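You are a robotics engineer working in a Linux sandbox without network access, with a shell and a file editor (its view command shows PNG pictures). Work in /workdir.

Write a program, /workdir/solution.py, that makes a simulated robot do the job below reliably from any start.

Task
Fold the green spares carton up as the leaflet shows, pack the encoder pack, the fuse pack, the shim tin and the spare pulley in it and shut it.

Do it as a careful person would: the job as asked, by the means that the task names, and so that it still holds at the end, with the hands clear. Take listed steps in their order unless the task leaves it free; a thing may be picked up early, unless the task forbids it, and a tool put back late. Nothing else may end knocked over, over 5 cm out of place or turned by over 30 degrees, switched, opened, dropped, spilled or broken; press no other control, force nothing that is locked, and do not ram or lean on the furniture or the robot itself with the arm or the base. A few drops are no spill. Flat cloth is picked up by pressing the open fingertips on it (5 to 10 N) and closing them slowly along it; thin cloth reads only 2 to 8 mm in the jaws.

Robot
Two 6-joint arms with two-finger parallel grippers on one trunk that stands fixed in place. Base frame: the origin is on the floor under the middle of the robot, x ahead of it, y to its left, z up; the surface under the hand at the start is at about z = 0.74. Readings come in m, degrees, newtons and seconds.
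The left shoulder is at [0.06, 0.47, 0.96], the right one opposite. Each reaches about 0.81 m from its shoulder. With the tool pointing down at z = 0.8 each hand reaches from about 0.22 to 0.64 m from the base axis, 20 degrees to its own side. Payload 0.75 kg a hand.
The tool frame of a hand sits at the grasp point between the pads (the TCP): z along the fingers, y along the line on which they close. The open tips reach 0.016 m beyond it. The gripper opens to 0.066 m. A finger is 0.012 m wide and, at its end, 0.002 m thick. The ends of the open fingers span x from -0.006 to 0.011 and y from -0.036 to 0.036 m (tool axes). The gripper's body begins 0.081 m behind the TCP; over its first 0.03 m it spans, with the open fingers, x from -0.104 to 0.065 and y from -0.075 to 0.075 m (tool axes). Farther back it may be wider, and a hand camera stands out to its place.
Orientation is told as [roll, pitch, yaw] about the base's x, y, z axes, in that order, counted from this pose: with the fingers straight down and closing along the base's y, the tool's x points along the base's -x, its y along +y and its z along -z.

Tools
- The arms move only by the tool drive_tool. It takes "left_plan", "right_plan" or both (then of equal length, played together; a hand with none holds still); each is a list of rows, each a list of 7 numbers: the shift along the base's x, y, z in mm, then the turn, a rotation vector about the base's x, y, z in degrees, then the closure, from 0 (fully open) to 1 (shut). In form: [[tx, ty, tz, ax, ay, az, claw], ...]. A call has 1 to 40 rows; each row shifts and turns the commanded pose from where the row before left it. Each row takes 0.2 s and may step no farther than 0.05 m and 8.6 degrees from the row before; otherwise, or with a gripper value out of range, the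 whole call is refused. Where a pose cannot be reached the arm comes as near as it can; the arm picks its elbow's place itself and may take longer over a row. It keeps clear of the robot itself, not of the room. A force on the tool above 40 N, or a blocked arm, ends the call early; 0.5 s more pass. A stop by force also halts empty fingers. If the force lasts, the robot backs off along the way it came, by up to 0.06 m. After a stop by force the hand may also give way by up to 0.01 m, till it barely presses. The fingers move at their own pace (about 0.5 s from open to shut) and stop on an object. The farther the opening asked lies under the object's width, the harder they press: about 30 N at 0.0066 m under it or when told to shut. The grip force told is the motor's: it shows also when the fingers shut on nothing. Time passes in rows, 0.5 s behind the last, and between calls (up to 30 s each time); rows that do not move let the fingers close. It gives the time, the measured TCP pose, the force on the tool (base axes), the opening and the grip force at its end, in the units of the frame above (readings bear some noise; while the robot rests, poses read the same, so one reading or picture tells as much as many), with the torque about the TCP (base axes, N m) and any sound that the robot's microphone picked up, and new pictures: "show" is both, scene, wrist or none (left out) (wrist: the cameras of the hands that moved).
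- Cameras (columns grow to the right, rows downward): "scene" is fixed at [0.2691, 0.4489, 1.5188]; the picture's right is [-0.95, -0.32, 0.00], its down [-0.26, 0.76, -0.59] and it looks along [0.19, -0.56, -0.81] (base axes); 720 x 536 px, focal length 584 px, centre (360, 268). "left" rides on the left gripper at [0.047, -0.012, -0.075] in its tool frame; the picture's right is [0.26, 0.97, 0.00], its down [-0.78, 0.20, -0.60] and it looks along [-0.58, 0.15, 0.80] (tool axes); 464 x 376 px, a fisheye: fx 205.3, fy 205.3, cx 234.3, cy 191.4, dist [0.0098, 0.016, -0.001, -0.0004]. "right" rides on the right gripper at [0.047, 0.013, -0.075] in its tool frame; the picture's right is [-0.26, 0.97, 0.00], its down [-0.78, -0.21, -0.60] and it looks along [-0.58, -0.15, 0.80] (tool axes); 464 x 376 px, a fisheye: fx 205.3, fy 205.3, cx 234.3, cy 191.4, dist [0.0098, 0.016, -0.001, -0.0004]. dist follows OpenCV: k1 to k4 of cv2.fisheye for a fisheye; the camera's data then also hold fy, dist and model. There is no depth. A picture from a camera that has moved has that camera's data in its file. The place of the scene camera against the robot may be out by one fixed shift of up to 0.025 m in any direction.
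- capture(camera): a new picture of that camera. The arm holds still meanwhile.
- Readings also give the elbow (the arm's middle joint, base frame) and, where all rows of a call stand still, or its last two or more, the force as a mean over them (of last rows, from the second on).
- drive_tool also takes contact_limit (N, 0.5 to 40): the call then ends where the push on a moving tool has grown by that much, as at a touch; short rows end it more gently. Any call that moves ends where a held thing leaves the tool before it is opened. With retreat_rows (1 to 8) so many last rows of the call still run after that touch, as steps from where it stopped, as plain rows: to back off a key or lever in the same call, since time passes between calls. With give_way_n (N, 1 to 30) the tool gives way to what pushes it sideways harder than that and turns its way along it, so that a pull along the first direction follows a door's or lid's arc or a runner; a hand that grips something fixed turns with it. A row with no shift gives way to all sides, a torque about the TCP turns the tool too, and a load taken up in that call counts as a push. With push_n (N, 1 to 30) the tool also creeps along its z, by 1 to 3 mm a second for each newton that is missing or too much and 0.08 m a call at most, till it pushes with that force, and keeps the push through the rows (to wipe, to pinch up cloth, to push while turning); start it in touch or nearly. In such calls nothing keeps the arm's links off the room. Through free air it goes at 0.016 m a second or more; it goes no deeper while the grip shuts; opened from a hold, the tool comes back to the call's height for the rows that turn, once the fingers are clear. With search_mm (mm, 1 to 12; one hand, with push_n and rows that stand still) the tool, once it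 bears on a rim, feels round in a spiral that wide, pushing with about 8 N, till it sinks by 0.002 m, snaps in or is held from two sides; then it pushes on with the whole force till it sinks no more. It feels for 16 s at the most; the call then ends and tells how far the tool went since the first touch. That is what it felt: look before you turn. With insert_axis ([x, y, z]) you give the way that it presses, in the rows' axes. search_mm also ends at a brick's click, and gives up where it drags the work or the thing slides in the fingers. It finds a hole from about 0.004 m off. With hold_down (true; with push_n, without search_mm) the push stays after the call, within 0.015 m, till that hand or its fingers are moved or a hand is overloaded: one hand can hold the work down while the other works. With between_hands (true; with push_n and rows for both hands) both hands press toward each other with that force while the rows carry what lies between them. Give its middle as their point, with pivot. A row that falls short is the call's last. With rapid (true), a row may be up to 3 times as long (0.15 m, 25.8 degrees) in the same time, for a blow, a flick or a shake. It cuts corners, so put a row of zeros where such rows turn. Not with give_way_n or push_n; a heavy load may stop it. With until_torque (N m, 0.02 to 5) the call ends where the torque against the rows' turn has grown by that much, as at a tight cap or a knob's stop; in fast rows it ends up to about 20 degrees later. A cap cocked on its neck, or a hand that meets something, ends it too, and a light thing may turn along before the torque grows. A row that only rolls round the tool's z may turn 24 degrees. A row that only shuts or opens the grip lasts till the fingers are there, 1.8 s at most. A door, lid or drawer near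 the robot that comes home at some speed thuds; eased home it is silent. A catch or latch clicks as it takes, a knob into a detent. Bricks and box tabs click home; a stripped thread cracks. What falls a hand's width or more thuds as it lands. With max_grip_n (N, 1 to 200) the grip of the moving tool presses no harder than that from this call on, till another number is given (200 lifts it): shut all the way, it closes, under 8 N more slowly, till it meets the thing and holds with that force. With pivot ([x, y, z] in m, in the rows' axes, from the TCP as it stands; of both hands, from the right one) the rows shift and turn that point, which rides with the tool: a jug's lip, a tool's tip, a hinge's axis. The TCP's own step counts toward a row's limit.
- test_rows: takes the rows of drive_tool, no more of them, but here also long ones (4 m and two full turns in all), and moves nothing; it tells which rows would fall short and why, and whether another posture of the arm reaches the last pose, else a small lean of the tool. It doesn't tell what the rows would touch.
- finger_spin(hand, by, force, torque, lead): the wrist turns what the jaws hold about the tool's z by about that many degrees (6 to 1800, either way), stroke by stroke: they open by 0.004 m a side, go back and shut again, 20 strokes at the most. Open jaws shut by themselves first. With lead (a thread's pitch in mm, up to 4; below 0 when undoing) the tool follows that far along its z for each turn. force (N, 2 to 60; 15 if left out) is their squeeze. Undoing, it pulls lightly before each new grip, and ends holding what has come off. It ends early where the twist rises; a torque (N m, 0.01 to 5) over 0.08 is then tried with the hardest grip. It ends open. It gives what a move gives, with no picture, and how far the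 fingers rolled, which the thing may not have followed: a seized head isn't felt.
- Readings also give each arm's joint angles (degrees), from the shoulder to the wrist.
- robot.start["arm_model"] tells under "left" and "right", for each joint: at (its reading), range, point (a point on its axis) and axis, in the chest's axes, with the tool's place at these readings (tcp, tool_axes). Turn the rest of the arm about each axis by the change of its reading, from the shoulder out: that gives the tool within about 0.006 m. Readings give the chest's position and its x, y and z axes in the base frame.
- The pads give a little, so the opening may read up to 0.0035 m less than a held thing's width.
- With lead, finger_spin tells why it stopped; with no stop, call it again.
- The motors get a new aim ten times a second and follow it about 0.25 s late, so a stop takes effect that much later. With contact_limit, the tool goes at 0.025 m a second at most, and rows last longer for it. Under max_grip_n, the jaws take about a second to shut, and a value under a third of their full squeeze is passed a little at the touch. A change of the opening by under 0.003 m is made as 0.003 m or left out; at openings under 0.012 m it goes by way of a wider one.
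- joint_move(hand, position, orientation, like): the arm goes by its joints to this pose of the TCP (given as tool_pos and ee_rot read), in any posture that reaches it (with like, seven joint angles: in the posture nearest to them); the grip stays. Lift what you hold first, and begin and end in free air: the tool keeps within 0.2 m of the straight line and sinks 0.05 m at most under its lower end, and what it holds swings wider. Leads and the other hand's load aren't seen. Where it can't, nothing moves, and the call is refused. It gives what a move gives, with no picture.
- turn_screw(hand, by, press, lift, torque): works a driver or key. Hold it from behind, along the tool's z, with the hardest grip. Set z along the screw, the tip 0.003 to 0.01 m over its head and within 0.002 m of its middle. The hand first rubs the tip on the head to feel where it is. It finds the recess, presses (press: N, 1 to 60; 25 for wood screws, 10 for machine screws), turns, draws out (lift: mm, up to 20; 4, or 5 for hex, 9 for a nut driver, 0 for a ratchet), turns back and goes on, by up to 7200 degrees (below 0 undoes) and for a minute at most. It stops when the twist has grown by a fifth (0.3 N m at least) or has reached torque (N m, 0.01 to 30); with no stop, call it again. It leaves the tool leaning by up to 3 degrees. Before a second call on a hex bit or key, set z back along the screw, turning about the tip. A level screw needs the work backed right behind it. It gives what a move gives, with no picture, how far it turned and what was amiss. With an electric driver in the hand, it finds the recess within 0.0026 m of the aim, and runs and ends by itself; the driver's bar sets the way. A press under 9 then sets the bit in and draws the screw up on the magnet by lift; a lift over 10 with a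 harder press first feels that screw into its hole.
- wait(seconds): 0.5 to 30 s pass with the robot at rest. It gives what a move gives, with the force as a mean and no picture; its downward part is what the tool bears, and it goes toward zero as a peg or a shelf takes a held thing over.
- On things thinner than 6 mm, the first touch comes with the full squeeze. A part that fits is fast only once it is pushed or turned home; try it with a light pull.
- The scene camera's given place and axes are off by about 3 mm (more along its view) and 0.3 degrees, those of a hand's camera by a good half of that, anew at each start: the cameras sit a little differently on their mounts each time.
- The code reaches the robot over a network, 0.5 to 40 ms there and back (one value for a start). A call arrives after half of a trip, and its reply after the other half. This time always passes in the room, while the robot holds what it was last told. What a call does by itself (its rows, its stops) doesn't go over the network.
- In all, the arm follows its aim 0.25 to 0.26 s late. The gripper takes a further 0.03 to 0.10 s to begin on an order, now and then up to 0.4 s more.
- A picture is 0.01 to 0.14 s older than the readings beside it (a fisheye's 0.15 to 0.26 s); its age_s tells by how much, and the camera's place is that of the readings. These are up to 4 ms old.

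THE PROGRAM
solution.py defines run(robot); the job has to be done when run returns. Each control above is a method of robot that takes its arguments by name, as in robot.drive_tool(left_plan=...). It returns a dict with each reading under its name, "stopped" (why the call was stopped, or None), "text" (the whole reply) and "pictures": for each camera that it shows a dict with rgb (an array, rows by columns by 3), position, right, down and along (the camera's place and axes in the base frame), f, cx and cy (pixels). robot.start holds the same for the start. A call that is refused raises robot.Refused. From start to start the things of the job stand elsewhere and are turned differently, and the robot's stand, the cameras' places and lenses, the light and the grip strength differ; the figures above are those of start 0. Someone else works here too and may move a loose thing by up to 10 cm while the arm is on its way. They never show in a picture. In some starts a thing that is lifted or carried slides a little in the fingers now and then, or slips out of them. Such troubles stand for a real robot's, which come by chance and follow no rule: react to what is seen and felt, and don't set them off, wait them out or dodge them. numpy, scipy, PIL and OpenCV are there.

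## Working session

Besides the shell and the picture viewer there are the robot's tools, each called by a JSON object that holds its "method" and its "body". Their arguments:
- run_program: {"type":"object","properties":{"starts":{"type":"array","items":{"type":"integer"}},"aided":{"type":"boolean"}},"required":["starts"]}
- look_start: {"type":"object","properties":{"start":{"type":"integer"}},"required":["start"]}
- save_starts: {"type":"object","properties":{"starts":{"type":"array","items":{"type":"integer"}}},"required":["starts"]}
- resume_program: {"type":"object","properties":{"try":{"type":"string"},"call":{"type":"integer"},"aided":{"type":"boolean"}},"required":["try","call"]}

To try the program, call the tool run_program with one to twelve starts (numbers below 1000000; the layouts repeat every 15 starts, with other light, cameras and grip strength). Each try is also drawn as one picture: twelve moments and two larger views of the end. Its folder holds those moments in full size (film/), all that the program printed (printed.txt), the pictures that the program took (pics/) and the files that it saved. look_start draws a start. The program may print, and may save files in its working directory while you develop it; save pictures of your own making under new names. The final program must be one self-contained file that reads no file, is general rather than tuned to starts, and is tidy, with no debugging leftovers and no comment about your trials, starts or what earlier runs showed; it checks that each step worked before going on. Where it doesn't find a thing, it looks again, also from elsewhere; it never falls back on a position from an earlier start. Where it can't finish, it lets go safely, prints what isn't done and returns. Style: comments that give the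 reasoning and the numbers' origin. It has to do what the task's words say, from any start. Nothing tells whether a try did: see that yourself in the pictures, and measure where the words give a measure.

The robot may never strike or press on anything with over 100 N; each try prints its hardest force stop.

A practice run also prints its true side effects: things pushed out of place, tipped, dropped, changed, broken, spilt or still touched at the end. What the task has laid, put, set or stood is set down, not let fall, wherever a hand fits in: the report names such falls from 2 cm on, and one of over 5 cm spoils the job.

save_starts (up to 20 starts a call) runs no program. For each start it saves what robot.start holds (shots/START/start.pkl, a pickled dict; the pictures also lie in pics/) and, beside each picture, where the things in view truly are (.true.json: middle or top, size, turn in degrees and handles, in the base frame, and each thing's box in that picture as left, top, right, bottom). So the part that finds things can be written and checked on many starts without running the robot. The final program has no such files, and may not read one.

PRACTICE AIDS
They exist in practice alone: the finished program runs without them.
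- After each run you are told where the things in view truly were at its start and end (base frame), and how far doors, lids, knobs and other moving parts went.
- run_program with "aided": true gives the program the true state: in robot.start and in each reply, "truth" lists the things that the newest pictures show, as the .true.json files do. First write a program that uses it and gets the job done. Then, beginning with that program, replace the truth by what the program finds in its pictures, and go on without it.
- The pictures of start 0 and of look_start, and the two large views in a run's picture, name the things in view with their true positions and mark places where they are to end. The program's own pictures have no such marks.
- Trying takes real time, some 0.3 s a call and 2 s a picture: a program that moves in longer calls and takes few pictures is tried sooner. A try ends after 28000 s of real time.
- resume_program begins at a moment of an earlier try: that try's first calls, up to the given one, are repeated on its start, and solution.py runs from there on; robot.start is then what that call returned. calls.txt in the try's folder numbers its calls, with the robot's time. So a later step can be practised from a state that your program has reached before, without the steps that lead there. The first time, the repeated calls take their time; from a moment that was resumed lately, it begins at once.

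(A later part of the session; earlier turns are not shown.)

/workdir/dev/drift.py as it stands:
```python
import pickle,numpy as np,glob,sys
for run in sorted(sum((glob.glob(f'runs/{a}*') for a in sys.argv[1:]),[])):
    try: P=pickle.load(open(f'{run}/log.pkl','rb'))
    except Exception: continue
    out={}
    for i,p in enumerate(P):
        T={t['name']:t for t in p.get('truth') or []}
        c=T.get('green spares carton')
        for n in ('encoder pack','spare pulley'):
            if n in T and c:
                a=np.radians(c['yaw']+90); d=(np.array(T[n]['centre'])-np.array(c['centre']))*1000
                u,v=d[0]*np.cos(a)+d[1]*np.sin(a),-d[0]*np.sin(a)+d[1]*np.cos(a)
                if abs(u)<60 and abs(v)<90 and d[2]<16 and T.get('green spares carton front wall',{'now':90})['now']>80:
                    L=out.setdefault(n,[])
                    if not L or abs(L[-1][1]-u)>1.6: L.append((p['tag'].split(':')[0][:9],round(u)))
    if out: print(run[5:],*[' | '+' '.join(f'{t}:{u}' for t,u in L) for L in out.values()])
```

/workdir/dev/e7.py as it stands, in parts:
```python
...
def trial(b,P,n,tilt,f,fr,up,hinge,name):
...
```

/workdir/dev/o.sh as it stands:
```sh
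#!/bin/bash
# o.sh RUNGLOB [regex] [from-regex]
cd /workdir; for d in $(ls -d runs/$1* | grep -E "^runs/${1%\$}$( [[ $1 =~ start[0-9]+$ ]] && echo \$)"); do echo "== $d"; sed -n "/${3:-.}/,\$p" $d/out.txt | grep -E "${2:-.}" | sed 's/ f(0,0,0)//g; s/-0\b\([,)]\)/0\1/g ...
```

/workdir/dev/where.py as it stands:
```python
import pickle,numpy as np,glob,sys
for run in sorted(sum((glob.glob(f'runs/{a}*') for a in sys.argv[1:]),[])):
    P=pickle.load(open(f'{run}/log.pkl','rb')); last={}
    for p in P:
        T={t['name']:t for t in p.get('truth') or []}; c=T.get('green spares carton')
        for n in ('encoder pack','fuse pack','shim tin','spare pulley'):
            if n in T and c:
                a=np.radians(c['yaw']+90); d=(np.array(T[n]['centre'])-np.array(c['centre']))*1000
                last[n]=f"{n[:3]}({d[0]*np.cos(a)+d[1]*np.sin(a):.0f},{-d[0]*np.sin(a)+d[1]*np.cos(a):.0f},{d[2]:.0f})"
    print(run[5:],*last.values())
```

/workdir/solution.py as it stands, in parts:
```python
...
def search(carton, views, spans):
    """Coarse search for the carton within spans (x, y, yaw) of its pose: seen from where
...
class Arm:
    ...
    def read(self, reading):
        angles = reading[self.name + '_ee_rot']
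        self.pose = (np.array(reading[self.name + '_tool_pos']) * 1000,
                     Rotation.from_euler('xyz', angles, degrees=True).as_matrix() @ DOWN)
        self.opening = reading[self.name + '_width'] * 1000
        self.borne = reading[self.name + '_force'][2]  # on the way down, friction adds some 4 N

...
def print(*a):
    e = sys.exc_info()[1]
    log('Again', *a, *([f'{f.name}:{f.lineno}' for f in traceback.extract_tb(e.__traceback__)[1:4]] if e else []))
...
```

{"method": "run_program", "body": {"starts": [39,40,41,42,43,47], "aided": true}}

```text
start 39: the program ran to its end; ended at 1091 s after 622 calls; force stops 0; side effects: none; picture: runs/101_start39/film.png
truly, at the start (base frame, m): green spares carton middle [0.354, 0.025, 0.741], turned -86.0 degrees; encoder pack middle [0.384, 0.191, 0.749], turned -86.0 degrees; green spares carton inside top [0.356, 0.025, 0.743], turned -86.0 degrees; fuse pack middle [0.432, -0.19, 0.749], turned -102.0 degrees; shim tin middle [0.293, -0.195, 0.749], turned -70.0 degrees; spare pulley middle [0.567, 0.194, 0.748], turned 90.0 degrees; green spares carton right side middle [0.361, -0.088, 0.741], turned to 0.0 degrees (shut 90.0, open 0.0); green spares carton right back ear middle [0.444, -0.082, 0.741], turned to 0.0 degrees (shut 90.0, open 0.0); green spares carton right front ear middle [0.276, -0.093, 0.741], turned to -0.0 degrees (shut 90.0, open 0.0); roller thumb nut middle [0.455, -0.48, 0.95], turned -90.0 degrees; roller bearing middle [0.455, -0.48, 0.937], turned -90.0 degrees; green spares carton left side middle [0.347, 0.138, 0.741], turned to 0.0 degrees (shut 90.0, open 0.0); scrap tray middle [0.505, -0.32, 0.754], turned -90.0 degrees; green spares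 carton right lid wing middle [0.524, -0.067, 0.741], turned to 0.0 degrees (shut 90.0, open 0.0); roller spacer middle [0.455, -0.48, 0.92], turned -90.0 degrees; green spares carton left front ear middle [0.261, 0.132, 0.741], turned to -0.0 degrees (shut 90.0, open 0.0)
truly, at the end (base frame, m): green spares carton inside top [0.386, -0.004, 0.743], turned 0.0 degrees; green spares carton wall top middle [0.386, -0.065, 0.785], turned to 83.5 degrees (shut 90.0, open 0.0); yellow tray middle [0.405, 0.32, 0.752], turned -180.0 degrees; green spares carton front wall middle [0.386, -0.068, 0.763], turned to 89.4 degrees (shut 90.0, open 0.0); green spares carton inner wall middle [0.386, -0.061, 0.764], turned to 95.5 degrees (shut 90.0, open 0.0); green spares carton lid flap middle [0.386, -0.056, 0.764], turned to 85.2 degrees (shut 90.0, open 0.0); green spares carton back wall middle [0.386, 0.057, 0.763], turned to 87.2 degrees (shut 90.0, open 0.0); scrap tray middle [0.505, -0.32, 0.754], turned -90.0 degrees; green spares carton lid middle [0.386, 0.001, 0.783], turned to 94.3 degrees (shut 90.0, open 0.0); green spares carton right side middle [0.477, -0.006, 0.763], turned to 91.7 degrees (shut 90.0, open 0.0); green spares carton left lid wing middle [0.301, -0.001, 0.767], turned to 97.1 degrees (shut 90.0, open 0.0); green spares carton left side middle [0.295, -0.006, 0.763], turned to 91.5 degrees (shut 90.0, open 0.0); green wheel middle [0.455, -0.48, 0.901], turned -90.0 degrees; roller spacer middle [0.455, -0.48, 0.92], turned -90.0 degrees; roller spacer middle [0.455, -0.48, 0.882], turned -90.0 degrees; roller bearing middle [0.455, -0.48, 0.937], turned -90.0 degrees
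truly, parts that move: green spares carton right side turns from 90 (shut) to 0 (open) degrees: 0 at the start, 0 to 159.8 on the way, 91.7 at the end; green spares carton right back ear turns from 90 (shut) to 0 (open) degrees: 0 at the start, -74.9 to 160.4 on the way, 89.4 at the end; green spares carton right front ear turns from 90 (shut) to 0 (open) degrees: -0 at the start, -75 to 142.3 on the way, 89.6 at the end; green spares carton left side turns from 90 (shut) to 0 (open) degrees: 0 at the start, 0 to 160.7 on the way, 91.5 at the end; green spares carton right lid wing turns from 90 (shut) to 0 (open) degrees: 0 at the start, 0 to 168.8 on the way, 97.5 at the end; green spares carton left front ear turns from 90 (shut) to 0 (open) degrees: -0 at the start, -78.8 to 141.8 on the way, 89.6 at the end; green spares carton left back ear turns from 90 (shut) to 0 (open) degrees: 0 at the start, -78.8 to 160.5 on the way, 89.7 at the end; green spares carton left lid wing turns from 90 (shut) to 0 (open) degrees: 0 at the start, 0 to 172 on the way, 97.1 at the end

start 40: the program ran to its end; ended at 1045 s after 583 calls; force stops 0; side effects: none; picture: runs/101_start40/film.png
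truly, at the start (base frame, m): green spares carton middle [0.355, 0.05, 0.741], turned -85.0 degrees; encoder pack middle [0.324, 0.261, 0.749], turned -90.0 degrees; green spares carton inside top [0.357, 0.05, 0.743], turned -85.0 degrees; fuse pack middle [0.27, -0.176, 0.749], turned 95.0 degrees; shim tin middle [0.411, -0.112, 0.749], turned 1.0 degrees; spare pulley middle [0.477, 0.261, 0.748], turned -169.0 degrees; green spares carton right side middle [0.365, -0.063, 0.741], turned to 0.0 degrees (shut 90.0, open 0.0); green spares carton right front ear middle [0.28, -0.07, 0.741], turned to -0.0 degrees (shut 90.0, open 0.0); green spares carton left side middle [0.345, 0.163, 0.741], turned to 0.0 degrees (shut 90.0, open 0.0); green spares carton right back ear middle [0.448, -0.055, 0.741], turned to 0.0 degrees (shut 90.0, open 0.0); green spares carton left back ear middle [0.428, 0.17, 0.741], turned to 0.0 degrees (shut 90.0, open 0.0); green spares carton front wall middle [0.272, 0.043, 0.741], turned to -0.0 degrees (shut 90.0, open 0.0); green spares carton left front ear middle [0.26, 0.155, 0.741], turned to -0.0 degrees (shut 90.0, open 0.0); green spares carton wall top middle [0.248, 0.04, 0.741], turned to -0.0 degrees (shut 90.0, open 0.0); green spares carton left lid wing middle [0.509, 0.167, 0.741], turned to 0.0 degrees (shut 90.0, open 0.0); green spares carton inner wall middle [0.223, 0.038, 0.741], turned to -0.0 degrees (shut 90.0, open 0.0)
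truly, at the end (base frame, m): green spares carton middle [0.387, -0.029, 0.741], turned 1.0 degrees; green spares carton inside top [0.387, -0.027, 0.743], turned 1.0 degrees; green spares carton wall top middle [0.389, -0.087, 0.785], turned to 84.0 degrees (shut 90.0, open 0.0); green spares carton front wall middle [0.389, -0.09, 0.763], turned to 89.3 degrees (shut 90.0, open 0.0); green spares carton lid flap middle [0.388, -0.079, 0.763], turned to 84.8 degrees (shut 90.0, open 0.0); scrap tray middle [0.505, -0.27, 0.754], turned -90.0 degrees; green spares carton back wall middle [0.386, 0.034, 0.763], turned to 87.3 degrees (shut 90.0, open 0.0); green spares carton lid middle [0.387, -0.022, 0.782], turned to 94.7 degrees (shut 90.0, open 0.0); green wheel middle [0.455, -0.43, 0.901], turned -90.0 degrees; yellow tray middle [0.405, 0.37, 0.752], turned -180.0 degrees; roller spacer middle [0.455, -0.43, 0.92], turned -90.0 degrees; roller spacer middle [0.455, -0.43, 0.882], turned -90.0 degrees; roller bearing middle [0.455, -0.43, 0.937], turned -90.0 degrees; orange wheel middle [0.455, -0.43, 0.863], turned -90.0 degrees; roller thumb nut middle [0.455, -0.43, 0.95], turned -90.0 degrees; roller spacer middle [0.455, -0.43, 0.845], turned -90.0 degrees
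truly, parts that move: green spares carton right side turns from 90 (shut) to 0 (open) degrees: 0 at the start, 0 to 159.9 on the way, 91.7 at the end; green spares carton right front ear turns from 90 (shut) to 0 (open) degrees: -0 at the start, -76.5 to 144.2 on the way, 89.6 at the end; green spares carton left side turns from 90 (shut) to 0 (open) degrees: 0 at the start, 0 to 160.7 on the way, 90.4 at the end; green spares carton right back ear turns from 90 (shut) to 0 (open) degrees: 0 at the start, -76.5 to 156.8 on the way, 89.5 at the end; green spares carton left back ear turns from 90 (shut) to 0 (open) degrees: 0 at the start, -78.9 to 157.4 on the way, 89.4 at the end; green spares carton front wall turns from 90 (shut) to 0 (open) degrees: -0 at the start, -0 to 90.7 on the way, 89.3 at the end; green spares carton left front ear turns from 90 (shut) to 0 (open) degrees: -0 at the start, -78.9 to 142.3 on the way, 89.6 at the end; green spares carton wall top turns from 90 (shut) to 0 (open) degrees: -0 at the start, -0 to 97.9 on the way, 84 at the end

start 41: the program ran to its end; ended at 1036 s after 597 calls; force stops 0; side effects: none; picture: runs/101_start41/film.png
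truly, at the start (base frame, m): green spares carton middle [0.357, 0.089, 0.741], turned -98.0 degrees; encoder pack middle [0.456, 0.271, 0.749], turned -116.0 degrees; green spares carton inside top [0.359, 0.088, 0.743], turned -98.0 degrees; fuse pack middle [0.31, -0.125, 0.749], turned 5.0 degrees; shim tin middle [0.336, -0.244, 0.749], turned 46.0 degrees; spare pulley middle [0.311, 0.277, 0.748], turned 69.0 degrees; green spares carton right side middle [0.341, -0.023, 0.741], turned to 0.0 degrees (shut 90.0, open 0.0); green spares carton right back ear middle [0.422, -0.035, 0.741], turned to 0.0 degrees (shut 90.0, open 0.0); green spares carton right front ear middle [0.256, -0.011, 0.741], turned to -0.0 degrees (shut 90.0, open 0.0); green spares carton right lid wing middle [0.504, -0.037, 0.741], turned to 0.0 degrees (shut 90.0, open 0.0); green spares carton left side middle [0.373, 0.201, 0.741], turned to 0.0 degrees (shut 90.0, open 0.0); green spares carton left front ear middle [0.289, 0.213, 0.741], turned to -0.0 degrees (shut 90.0, open 0.0); green spares carton left back ear middle [0.455, 0.188, 0.741], turned to 0.0 degrees (shut 90.0, open 0.0); yellow tray middle [0.405, 0.37, 0.752], turned -180.0 degrees; roller thumb nut middle [0.455, -0.43, 0.95], turned -90.0 degrees; green spares carton back wall middle [0.439, 0.077, 0.741], turned to -0.0 degrees (shut 90.0, open 0.0)
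truly, at the end (base frame, m): green spares carton inside top [0.391, -0.032, 0.743], turned -2.0 degrees; green spares carton wall top middle [0.389, -0.092, 0.785], turned to 82.4 degrees (shut 90.0, open 0.0); green spares carton front wall middle [0.389, -0.095, 0.763], turned to 89.4 degrees (shut 90.0, open 0.0); green spares carton inner wall middle [0.389, -0.088, 0.764], turned to 96.5 degrees (shut 90.0, open 0.0); green spares carton lid flap middle [0.39, -0.084, 0.762], turned to 84.1 degrees (shut 90.0, open 0.0); scrap tray middle [0.505, -0.27, 0.754], turned -90.0 degrees; green spares carton lid middle [0.391, -0.027, 0.782], turned to 95.5 degrees (shut 90.0, open 0.0); green wheel middle [0.455, -0.43, 0.901], turned -90.0 degrees; yellow tray middle [0.405, 0.37, 0.752], turned -180.0 degrees; roller spacer middle [0.455, -0.43, 0.882], turned -90.0 degrees; roller spacer middle [0.455, -0.43, 0.92], turned -90.0 degrees; green spares carton back wall middle [0.393, 0.029, 0.763], turned to 87.4 degrees (shut 90.0, open 0.0); orange wheel middle [0.455, -0.43, 0.863], turned -90.0 degrees; roller bearing middle [0.455, -0.43, 0.937], turned -90.0 degrees; roller spacer middle [0.455, -0.43, 0.845], turned -90.0 degrees; green wheel middle [0.455, -0.43, 0.826], turned -90.0 degrees
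truly, parts that move: green spares carton right side turns from 90 (shut) to 0 (open) degrees: 0 at the start, 0 to 160.3 on the way, 91.3 at the end; green spares carton right back ear turns from 90 (shut) to 0 (open) degrees: 0 at the start, -77.6 to 164.5 on the way, 90.1 at the end; green spares carton right front ear turns from 90 (shut) to 0 (open) degrees: -0 at the start, -77.6 to 141 on the way, 89.6 at the end; green spares carton right lid wing turns from 90 (shut) to 0 (open) degrees: 0 at the start, 0 to 172 on the way, 101.2 at the end; green spares carton left side turns from 90 (shut) to 0 (open) degrees: 0 at the start, 0 to 159.9 on the way, 91.3 at the end; green spares carton left front ear turns from 90 (shut) to 0 (open) degrees: -0 at the start, -76.2 to 142.6 on the way, 89.6 at the end; green spares carton left back ear turns from 90 (shut) to 0 (open) degrees: 0 at the start, -76.2 to 157.3 on the way, 89.4 at the end; green spares carton back wall turns from 90 (shut) to 0 (open) degrees: -0 at the start, -0.2 to 90.8 on the way, 87.4 at the end

start 42: the program ran to its end; ended at 1090 s after 626 calls; force stops 0; side effects: none; picture: runs/101_start42/film.png
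truly, at the start (base frame, m): green spares carton middle [0.402, 0.104, 0.741], turned -69.0 degrees; encoder pack middle [0.38, 0.312, 0.749], turned -115.0 degrees; green spares carton inside top [0.404, 0.105, 0.743], turned -69.0 degrees; fuse pack middle [0.536, -0.042, 0.749], turned -166.0 degrees; shim tin middle [0.34, -0.104, 0.749], turned 12.0 degrees; spare pulley middle [0.304, 0.338, 0.748], turned -174.0 degrees; green spares carton right front ear middle [0.363, -0.032, 0.741], turned to -0.0 degrees (shut 90.0, open 0.0); green spares carton inner wall middle [0.279, 0.057, 0.741], turned to -0.0 degrees (shut 90.0, open 0.0); green spares carton wall top middle [0.302, 0.066, 0.741], turned to -0.0 degrees (shut 90.0, open 0.0); green spares carton front wall middle [0.325, 0.074, 0.741], turned to -0.0 degrees (shut 90.0, open 0.0); yellow tray middle [0.455, 0.42, 0.752], turned -180.0 degrees; green spares carton right side middle [0.443, -0.001, 0.741], turned to 0.0 degrees (shut 90.0, open 0.0); green spares carton left back ear middle [0.439, 0.239, 0.741], turned to 0.0 degrees (shut 90.0, open 0.0); green spares carton left side middle [0.362, 0.21, 0.741], turned to 0.0 degrees (shut 90.0, open 0.0); stamp middle [0.325, 0.55, 0.764], turned 90.0 degrees; green spares carton left lid wing middle [0.519, 0.259, 0.741], turned to 0.0 degrees (shut 90.0, open 0.0)
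truly, at the end (base frame, m): green spares carton inside top [0.388, -0.028, 0.743], turned -1.0 degrees; green spares carton wall top middle [0.387, -0.088, 0.785], turned to 81.8 degrees (shut 90.0, open 0.0); green spares carton front wall middle [0.387, -0.092, 0.763], turned to 89.4 degrees (shut 90.0, open 0.0); green spares carton inner wall middle [0.387, -0.085, 0.764], turned to 97.1 degrees (shut 90.0, open 0.0); green spares carton lid flap middle [0.387, -0.08, 0.767], turned to 86.6 degrees (shut 90.0, open 0.0); green spares carton lid middle [0.388, -0.023, 0.785], turned to 92.8 degrees (shut 90.0, open 0.0); scrap tray middle [0.555, -0.22, 0.754], turned -90.0 degrees; green spares carton right side middle [0.479, -0.031, 0.763], turned to 90.6 degrees (shut 90.0, open 0.0); green wheel middle [0.505, -0.38, 0.901], turned -90.0 degrees; roller spacer middle [0.505, -0.38, 0.92], turned -90.0 degrees; roller spacer middle [0.505, -0.38, 0.882], turned -90.0 degrees; roller bearing middle [0.505, -0.38, 0.937], turned -90.0 degrees; orange wheel middle [0.505, -0.38, 0.863], turned -90.0 degrees; roller thumb nut middle [0.505, -0.38, 0.95], turned -90.0 degrees; roller spacer middle [0.505, -0.38, 0.845], turned -90.0 degrees; green wheel middle [0.505, -0.38, 0.826], turned -90.0 degrees
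truly, parts that move: green spares carton right front ear turns from 90 (shut) to 0 (open) degrees: -0 at the start, -78.9 to 142.3 on the way, 89.6 at the end; green spares carton inner wall turns from 90 (shut) to 0 (open) degrees: -0 at the start, -0 to 110.1 on the way, 97.1 at the end; green spares carton wall top turns from 90 (shut) to 0 (open) degrees: -0 at the start, -0 to 98.2 on the way, 81.8 at the end; green spares carton front wall turns from 90 (shut) to 0 (open) degrees: -0 at the start, -0 to 90.7 on the way, 89.4 at the end; green spares carton right side turns from 90 (shut) to 0 (open) degrees: 0 at the start, 0 to 160.8 on the way, 90.6 at the end; green spares carton left back ear turns from 90 (shut) to 0 (open) degrees: 0 at the start, -78.9 to 157.1 on the way, 89.4 at the end; green spares carton left side turns from 90 (shut) to 0 (open) degrees: 0 at the start, 0 to 160.9 on the way, 91.5 at the end; green spares carton left lid wing turns from 90 (shut) to 0 (open) degrees: 0 at the start, -0.1 to 172 on the way, 99 at the end

start 43: the program ran to its end; ended at 1050 s after 578 calls; force stops 0; side effects: none; picture: runs/101_start43/film.png
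truly, at the start (base frame, m): green spares carton middle [0.401, -0.005, 0.741], turned -90.0 degrees; encoder pack middle [0.282, 0.165, 0.749], turned -58.0 degrees; green spares carton inside top [0.403, -0.005, 0.743], turned -90.0 degrees; fuse pack middle [0.343, -0.231, 0.749], turned -85.0 degrees; shim tin middle [0.512, -0.162, 0.749], turned 178.0 degrees; spare pulley middle [0.508, 0.212, 0.748], turned -80.0 degrees; green spares carton left front ear middle [0.315, 0.108, 0.741], turned to -0.0 degrees (shut 90.0, open 0.0); green spares carton left side middle [0.401, 0.109, 0.741], turned to 0.0 degrees (shut 90.0, open 0.0); green spares carton front wall middle [0.318, -0.005, 0.741], turned to -0.0 degrees (shut 90.0, open 0.0); green spares carton wall top middle [0.293, -0.005, 0.741], turned to -0.0 degrees (shut 90.0, open 0.0); green spares carton inner wall middle [0.269, -0.005, 0.741], turned to 0.0 degrees (shut 90.0, open 0.0); green spares carton left back ear middle [0.483, 0.109, 0.741], turned to 0.0 degrees (shut 90.0, open 0.0); green spares carton right front ear middle [0.316, -0.118, 0.741], turned to -0.0 degrees (shut 90.0, open 0.0); green spares carton back wall middle [0.484, -0.004, 0.741], turned to -0.0 degrees (shut 90.0, open 0.0); yellow tray middle [0.405, 0.32, 0.752], turned -180.0 degrees; green spares carton right side middle [0.402, -0.118, 0.741], turned to 0.0 degrees (shut 90.0, open 0.0)
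truly, at the end (base frame, m): green spares carton inside top [0.388, -0.03, 0.743], turned -2.0 degrees; green spares carton wall top middle [0.387, -0.091, 0.785], turned to 83.1 degrees (shut 90.0, open 0.0); green spares carton front wall middle [0.387, -0.094, 0.763], turned to 89.4 degrees (shut 90.0, open 0.0); green spares carton inner wall middle [0.387, -0.087, 0.764], turned to 95.9 degrees (shut 90.0, open 0.0); green spares carton lid flap middle [0.387, -0.082, 0.765], turned to 85.6 degrees (shut 90.0, open 0.0); yellow tray middle [0.405, 0.32, 0.752], turned -180.0 degrees; scrap tray middle [0.505, -0.32, 0.754], turned -90.0 degrees; green spares carton lid middle [0.389, -0.025, 0.783], turned to 93.9 degrees (shut 90.0, open 0.0); green spares carton back wall middle [0.39, 0.03, 0.763], turned to 87.2 degrees (shut 90.0, open 0.0); green spares carton right side middle [0.479, -0.035, 0.763], turned to 91.2 degrees (shut 90.0, open 0.0); green spares carton left lid wing middle [0.304, -0.025, 0.768], turned to 98.0 degrees (shut 90.0, open 0.0); green spares carton left side middle [0.298, -0.03, 0.763], turned to 91.6 degrees (shut 90.0, open 0.0); green wheel middle [0.455, -0.48, 0.901], turned -90.0 degrees; roller spacer middle [0.455, -0.48, 0.92], turned -90.0 degrees; roller bearing middle [0.455, -0.48, 0.937], turned -90.0 degrees; orange wheel middle [0.455, -0.48, 0.863], turned -90.0 degrees
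truly, parts that move: green spares carton left front ear turns from 90 (shut) to 0 (open) degrees: -0 at the start, -77.9 to 142.6 on the way, 89.6 at the end; green spares carton left side turns from 90 (shut) to 0 (open) degrees: 0 at the start, 0 to 160.4 on the way, 91.6 at the end; green spares carton front wall turns from 90 (shut) to 0 (open) degrees: -0 at the start, -0 to 90.7 on the way, 89.4 at the end; green spares carton wall top turns from 90 (shut) to 0 (open) degrees: -0 at the start, -0 to 97.9 on the way, 83.1 at the end; green spares carton inner wall turns from 90 (shut) to 0 (open) degrees: 0 at the start, 0 to 108.8 on the way, 95.9 at the end; green spares carton left back ear turns from 90 (shut) to 0 (open) degrees: 0 at the start, -77.8 to 158.3 on the way, 89.5 at the end; green spares carton right front ear turns from 90 (shut) to 0 (open) degrees: -0 at the start, -77.1 to 140.9 on the way, 89.6 at the end; green spares carton back wall turns from 90 (shut) to 0 (open) degrees: -0 at the start, -0.1 to 90.7 on the way, 87.2 at the end

start 47: the program ran to its end; ended at 1108 s after 624 calls; force stops 0; side effects: none; picture: runs/101_start47/film.png
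truly, at the start (base frame, m): green spares carton middle [0.37, -0.052, 0.741], turned -86.0 degrees; encoder pack middle [0.397, 0.135, 0.749], turned 176.0 degrees; green spares carton inside top [0.372, -0.052, 0.743], turned -86.0 degrees; fuse pack middle [0.46, -0.243, 0.749], turned -32.0 degrees; shim tin middle [0.376, -0.342, 0.749], turned 111.0 degrees; spare pulley middle [0.28, 0.263, 0.748], turned -37.0 degrees; green spares carton right side middle [0.377, -0.165, 0.741], turned to 0.0 degrees (shut 90.0, open 0.0); green spares carton right front ear middle [0.292, -0.17, 0.741], turned to -0.0 degrees (shut 90.0, open 0.0); green spares carton right back ear middle [0.46, -0.159, 0.741], turned to 0.0 degrees (shut 90.0, open 0.0); green spares carton front wall middle [0.287, -0.057, 0.741], turned to -0.0 degrees (shut 90.0, open 0.0); green spares carton back wall middle [0.453, -0.046, 0.741], turned to -0.0 degrees (shut 90.0, open 0.0); green spares carton wall top middle [0.262, -0.059, 0.741], turned to -0.0 degrees (shut 90.0, open 0.0); green spares carton right lid wing middle [0.54, -0.144, 0.741], turned to 0.0 degrees (shut 90.0, open 0.0); green spares carton left front ear middle [0.277, 0.056, 0.741], turned to -0.0 degrees (shut 90.0, open 0.0); green spares carton inner wall middle [0.238, -0.06, 0.741], turned to 0.0 degrees (shut 90.0, open 0.0); green spares carton left side middle [0.362, 0.061, 0.741], turned to 0.0 degrees (shut 90.0, open 0.0)
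truly, at the end (base frame, m): green spares carton inside top [0.382, -0.018, 0.743], turned -4.0 degrees; yellow tray middle [0.405, 0.27, 0.752], turned -180.0 degrees; green spares carton wall top middle [0.378, -0.078, 0.785], turned to 84.4 degrees (shut 90.0, open 0.0); green spares carton front wall middle [0.378, -0.081, 0.763], turned to 89.3 degrees (shut 90.0, open 0.0); green spares carton inner wall middle [0.378, -0.074, 0.764], turned to 94.6 degrees (shut 90.0, open 0.0); green spares carton lid flap middle [0.378, -0.069, 0.766], turned to 85.9 degrees (shut 90.0, open 0.0); green spares carton back wall middle [0.386, 0.043, 0.763], turned to 87.1 degrees (shut 90.0, open 0.0); green spares carton lid middle [0.382, -0.012, 0.784], turned to 93.6 degrees (shut 90.0, open 0.0); green spares carton right side middle [0.473, -0.026, 0.763], turned to 90.5 degrees (shut 90.0, open 0.0); scrap tray middle [0.505, -0.37, 0.754], turned -90.0 degrees; green spares carton left lid wing middle [0.297, -0.009, 0.768], turned to 96.4 degrees (shut 90.0, open 0.0); green spares carton left side middle [0.291, -0.013, 0.763], turned to 90.7 degrees (shut 90.0, open 0.0); stamp middle [0.275, 0.4, 0.764], turned 90.0 degrees; roller spacer middle [0.455, -0.53, 0.92], turned -90.0 degrees; roller bearing middle [0.455, -0.53, 0.937], turned -90.0 degrees; orange wheel middle [0.455, -0.53, 0.863], turned -90.0 degrees
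truly, parts that move: green spares carton right side turns from 90 (shut) to 0 (open) degrees: 0 at the start, 0 to 160.5 on the way, 90.5 at the end; green spares carton right front ear turns from 90 (shut) to 0 (open) degrees: -0 at the start, -78.3 to 139.6 on the way, 89.6 at the end; green spares carton right back ear turns from 90 (shut) to 0 (open) degrees: 0 at the start, -78.3 to 159.5 on the way, 89.4 at the end; green spares carton front wall turns from 90 (shut) to 0 (open) degrees: -0 at the start, -0 to 90.7 on the way, 89.3 at the end; green spares carton back wall turns from 90 (shut) to 0 (open) degrees: -0 at the start, -0.4 to 90.6 on the way, 87.1 at the end; green spares carton wall top turns from 90 (shut) to 0 (open) degrees: -0 at the start, -0 to 98.8 on the way, 84.4 at the end; green spares carton right lid wing turns from 90 (shut) to 0 (open) degrees: 0 at the start, 0 to 172 on the way, 94.4 at the end; green spares carton left front ear turns from 90 (shut) to 0 (open) degrees: -0 at the start, -78.9 to 140.8 on the way, 89.6 at the end
```

```bash
cd /workdir; W=150 dev/o.sh 101 "Again|FAIL|CRASH|40 N|passed its|end\+30|put_in.*NEAR|set_down.*NEAR"; python3 dev/where.py 101
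cat src/[a-y]_*.py > solution.py; python3 -m py_compile solution.py; awk 'length>120' solution.py; wc -l solution.py; python3 - <<'E'
import ast,re
s=open('/workdir/solution.py').read(); t=ast.parse(s)
names=set()
for n in ast.walk(t):
    if isinstance(n,(ast.FunctionDef,ast.ClassDef)): names.add(n.name)
    if isinstance(n,ast.Name) and isinstance(n.ctx,ast.Store): names.add(n.id)
    if isinstance(n,ast.Attribute) and isinstance(n.ctx,ast.Store): names.add(n.attr)
    if isinstance(n,ast.alias): names.add(n.asname or n.name)
print('once:',[n for n in names if len(re.findall(r'\b'+n+r'\b',s))<2])
print([l for l in s.split('\n') if re.search(r'truth|open\(|pickle|/workdir|start \d|trial[s ]|run \d',l)])
E
cp solution.py dev/final_v3.py; rm -rf dev/src_v3; cp -r src dev/src_v3
```

```text
== runs/101_start39
   >> #88 end+30 true (386,-6,90) est None  lbe=90 rbe=89 wt=84 iw=96 bw=87 l=94 llw=97 rlw=98 lf=85
== runs/101_start40
   >> #84 end+30 true (387,-29,91) est None  lbe=89 rbe=90 wt=84 iw=95 bw=87 l=95 llw=102 rlw=100 lf=85
== runs/101_start41
   >> #90 end+30 true (391,-34,88) est None  lbe=89 rbe=90 wt=82 iw=96 bw=87 l=96 llw=94 rlw=101 lf=84
== runs/101_start42
   >> #93 end+30 true (388,-30,89) est None  lbe=89 rbe=89 wt=82 iw=97 bw=87 l=93 llw=99 rlw=102 lf=87
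== runs/101_start43
   >> #83 end+30 true (388,-32,88) est None  lbe=90 rbe=90 wt=83 iw=96 bw=87 l=94 llw=98 rlw=96 lf=86
== runs/101_start47
Again Trying to fold the left back ear in: the left back ear stands at 84 degrees only fold_back_ear:1720 check_fold:1415
Again Trying to fold the left wing: the left wing stands at 60 degrees only fold_wing:1872 check_fold:1415
   >> #95 end+30 true (382,-19,86) est None  lbe=89 rbe=89 wt=84 iw=95 bw=87 l=94 llw=97 rlw=94 lf=86
101_start39 enc(18,47,11) fus(-15,-48,11) shi(29,-7,11) spa(-24,6,10)
101_start40 enc(24,50,11) fus(-9,-49,11) shi(29,-9,11) spa(-23,3,10)
101_start41 enc(21,45,11) fus(-3,-49,11) shi(28,-7,11) spa(-21,3,10)
101_start42 enc(6,48,11) fus(-5,-50,11) shi(25,-9,11) spa(-26,-1,10)
101_start43 enc(22,46,11) fus(-11,-50,11) shi(28,-7,11) spa(-20,5,10)
101_start47 enc(17,49,11) fus(-15,-52,11) shi(29,-8,11) spa(-20,5,10)
2210 solution.py
once: ['run']
[]
```

```bash
cd /workdir; python3 dev/drift.py 101; grep "^packed" runs/101_start42/out.txt;  sed -n '/MARK back /,/MARK penc/p' runs/101_start42/out.txt | cut -c1-130 | sed 's/ f(0,0,0)//g' | tail -12
```

```text
101_start39  | put_in:20 shut_lid:18  | put_in:-20 get_behin:-22 shut_lid:-24
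101_start40  | put_in:24  | put_in:-21 shut_lid:-23
101_start41  | put_in:23 __init__:21  | put_in:-20 __init__:-22
101_start42  | put_in:8 get_behin:5  | put_in:-23 get_behin:-25
101_start43  | put_in:23  | put_in:-18 shut_lid:-20
101_start47  | put_in:17  | put_in:-19
packed {'enc': '(9,48,-0)', 'fus': '(-2,-47,1)', 'shi': '(29,-7,-1)', 'spa': '(-21,1,-2)'}
[838] pick_up:1204 L(390,319,12) e(0.6,0.1,1.5) F(2,-1,-0) w38/5 
[840] put_in:1959 L(389,320,45) e(0.1,-0.4,-0.1) F(-0,-1,-6) w38/5 
[843] put_in:1962 L(0,164,65) e(-1.1,-0.5,2.1) F(0,-1,-6) w38/5 
[844] put_in:1964 L(22,47,61) e(-1.9,0.6,-1.7) F(-6,10,1) w38/5 
   >> #73 put_in:1964 l m0.78 fix(1.5,1.5,4.0,-1.0,0.1,-2.6) true (347,-3,1) est (-1.8,1.8,0.2)  lbe=90 rbe=87~83 wt=84~88 iw=96~9
[846] set_down:1222 L(24,46,32) e(0.1,-0.4,0.4) F(-4,8,2) w38/5 
[848] set_down:1226 L(23,48,9) e(0.0,1.5,2.1) f(0,0,-2) F(-3,5,10) w38/6 
[850] set_down:1229 L(22,47,6) e(-1.2,1.3,-1.2) F(-1,1,3) w43/0 
[851] set_down:1231 L(17,47,29) e(-0.1,-0.4,-0.9) F(6,-10,-5) w44/0 
[852] put_in:1967 L(13,-3,82) e(-2.4,-2.5,1.6) F(-6,11,1) w66/0 
   >> #74 put_in:1968 l m0.85 fix(-1.4,-0.2,4.0,-0.5,0.9,-2.4) true (348,-2,1) est (2.3,2.4,1.1)  lbe=90 rbe=87~83 wt=84~88 iw=96~
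MARK penc call 491 t 853.6
```

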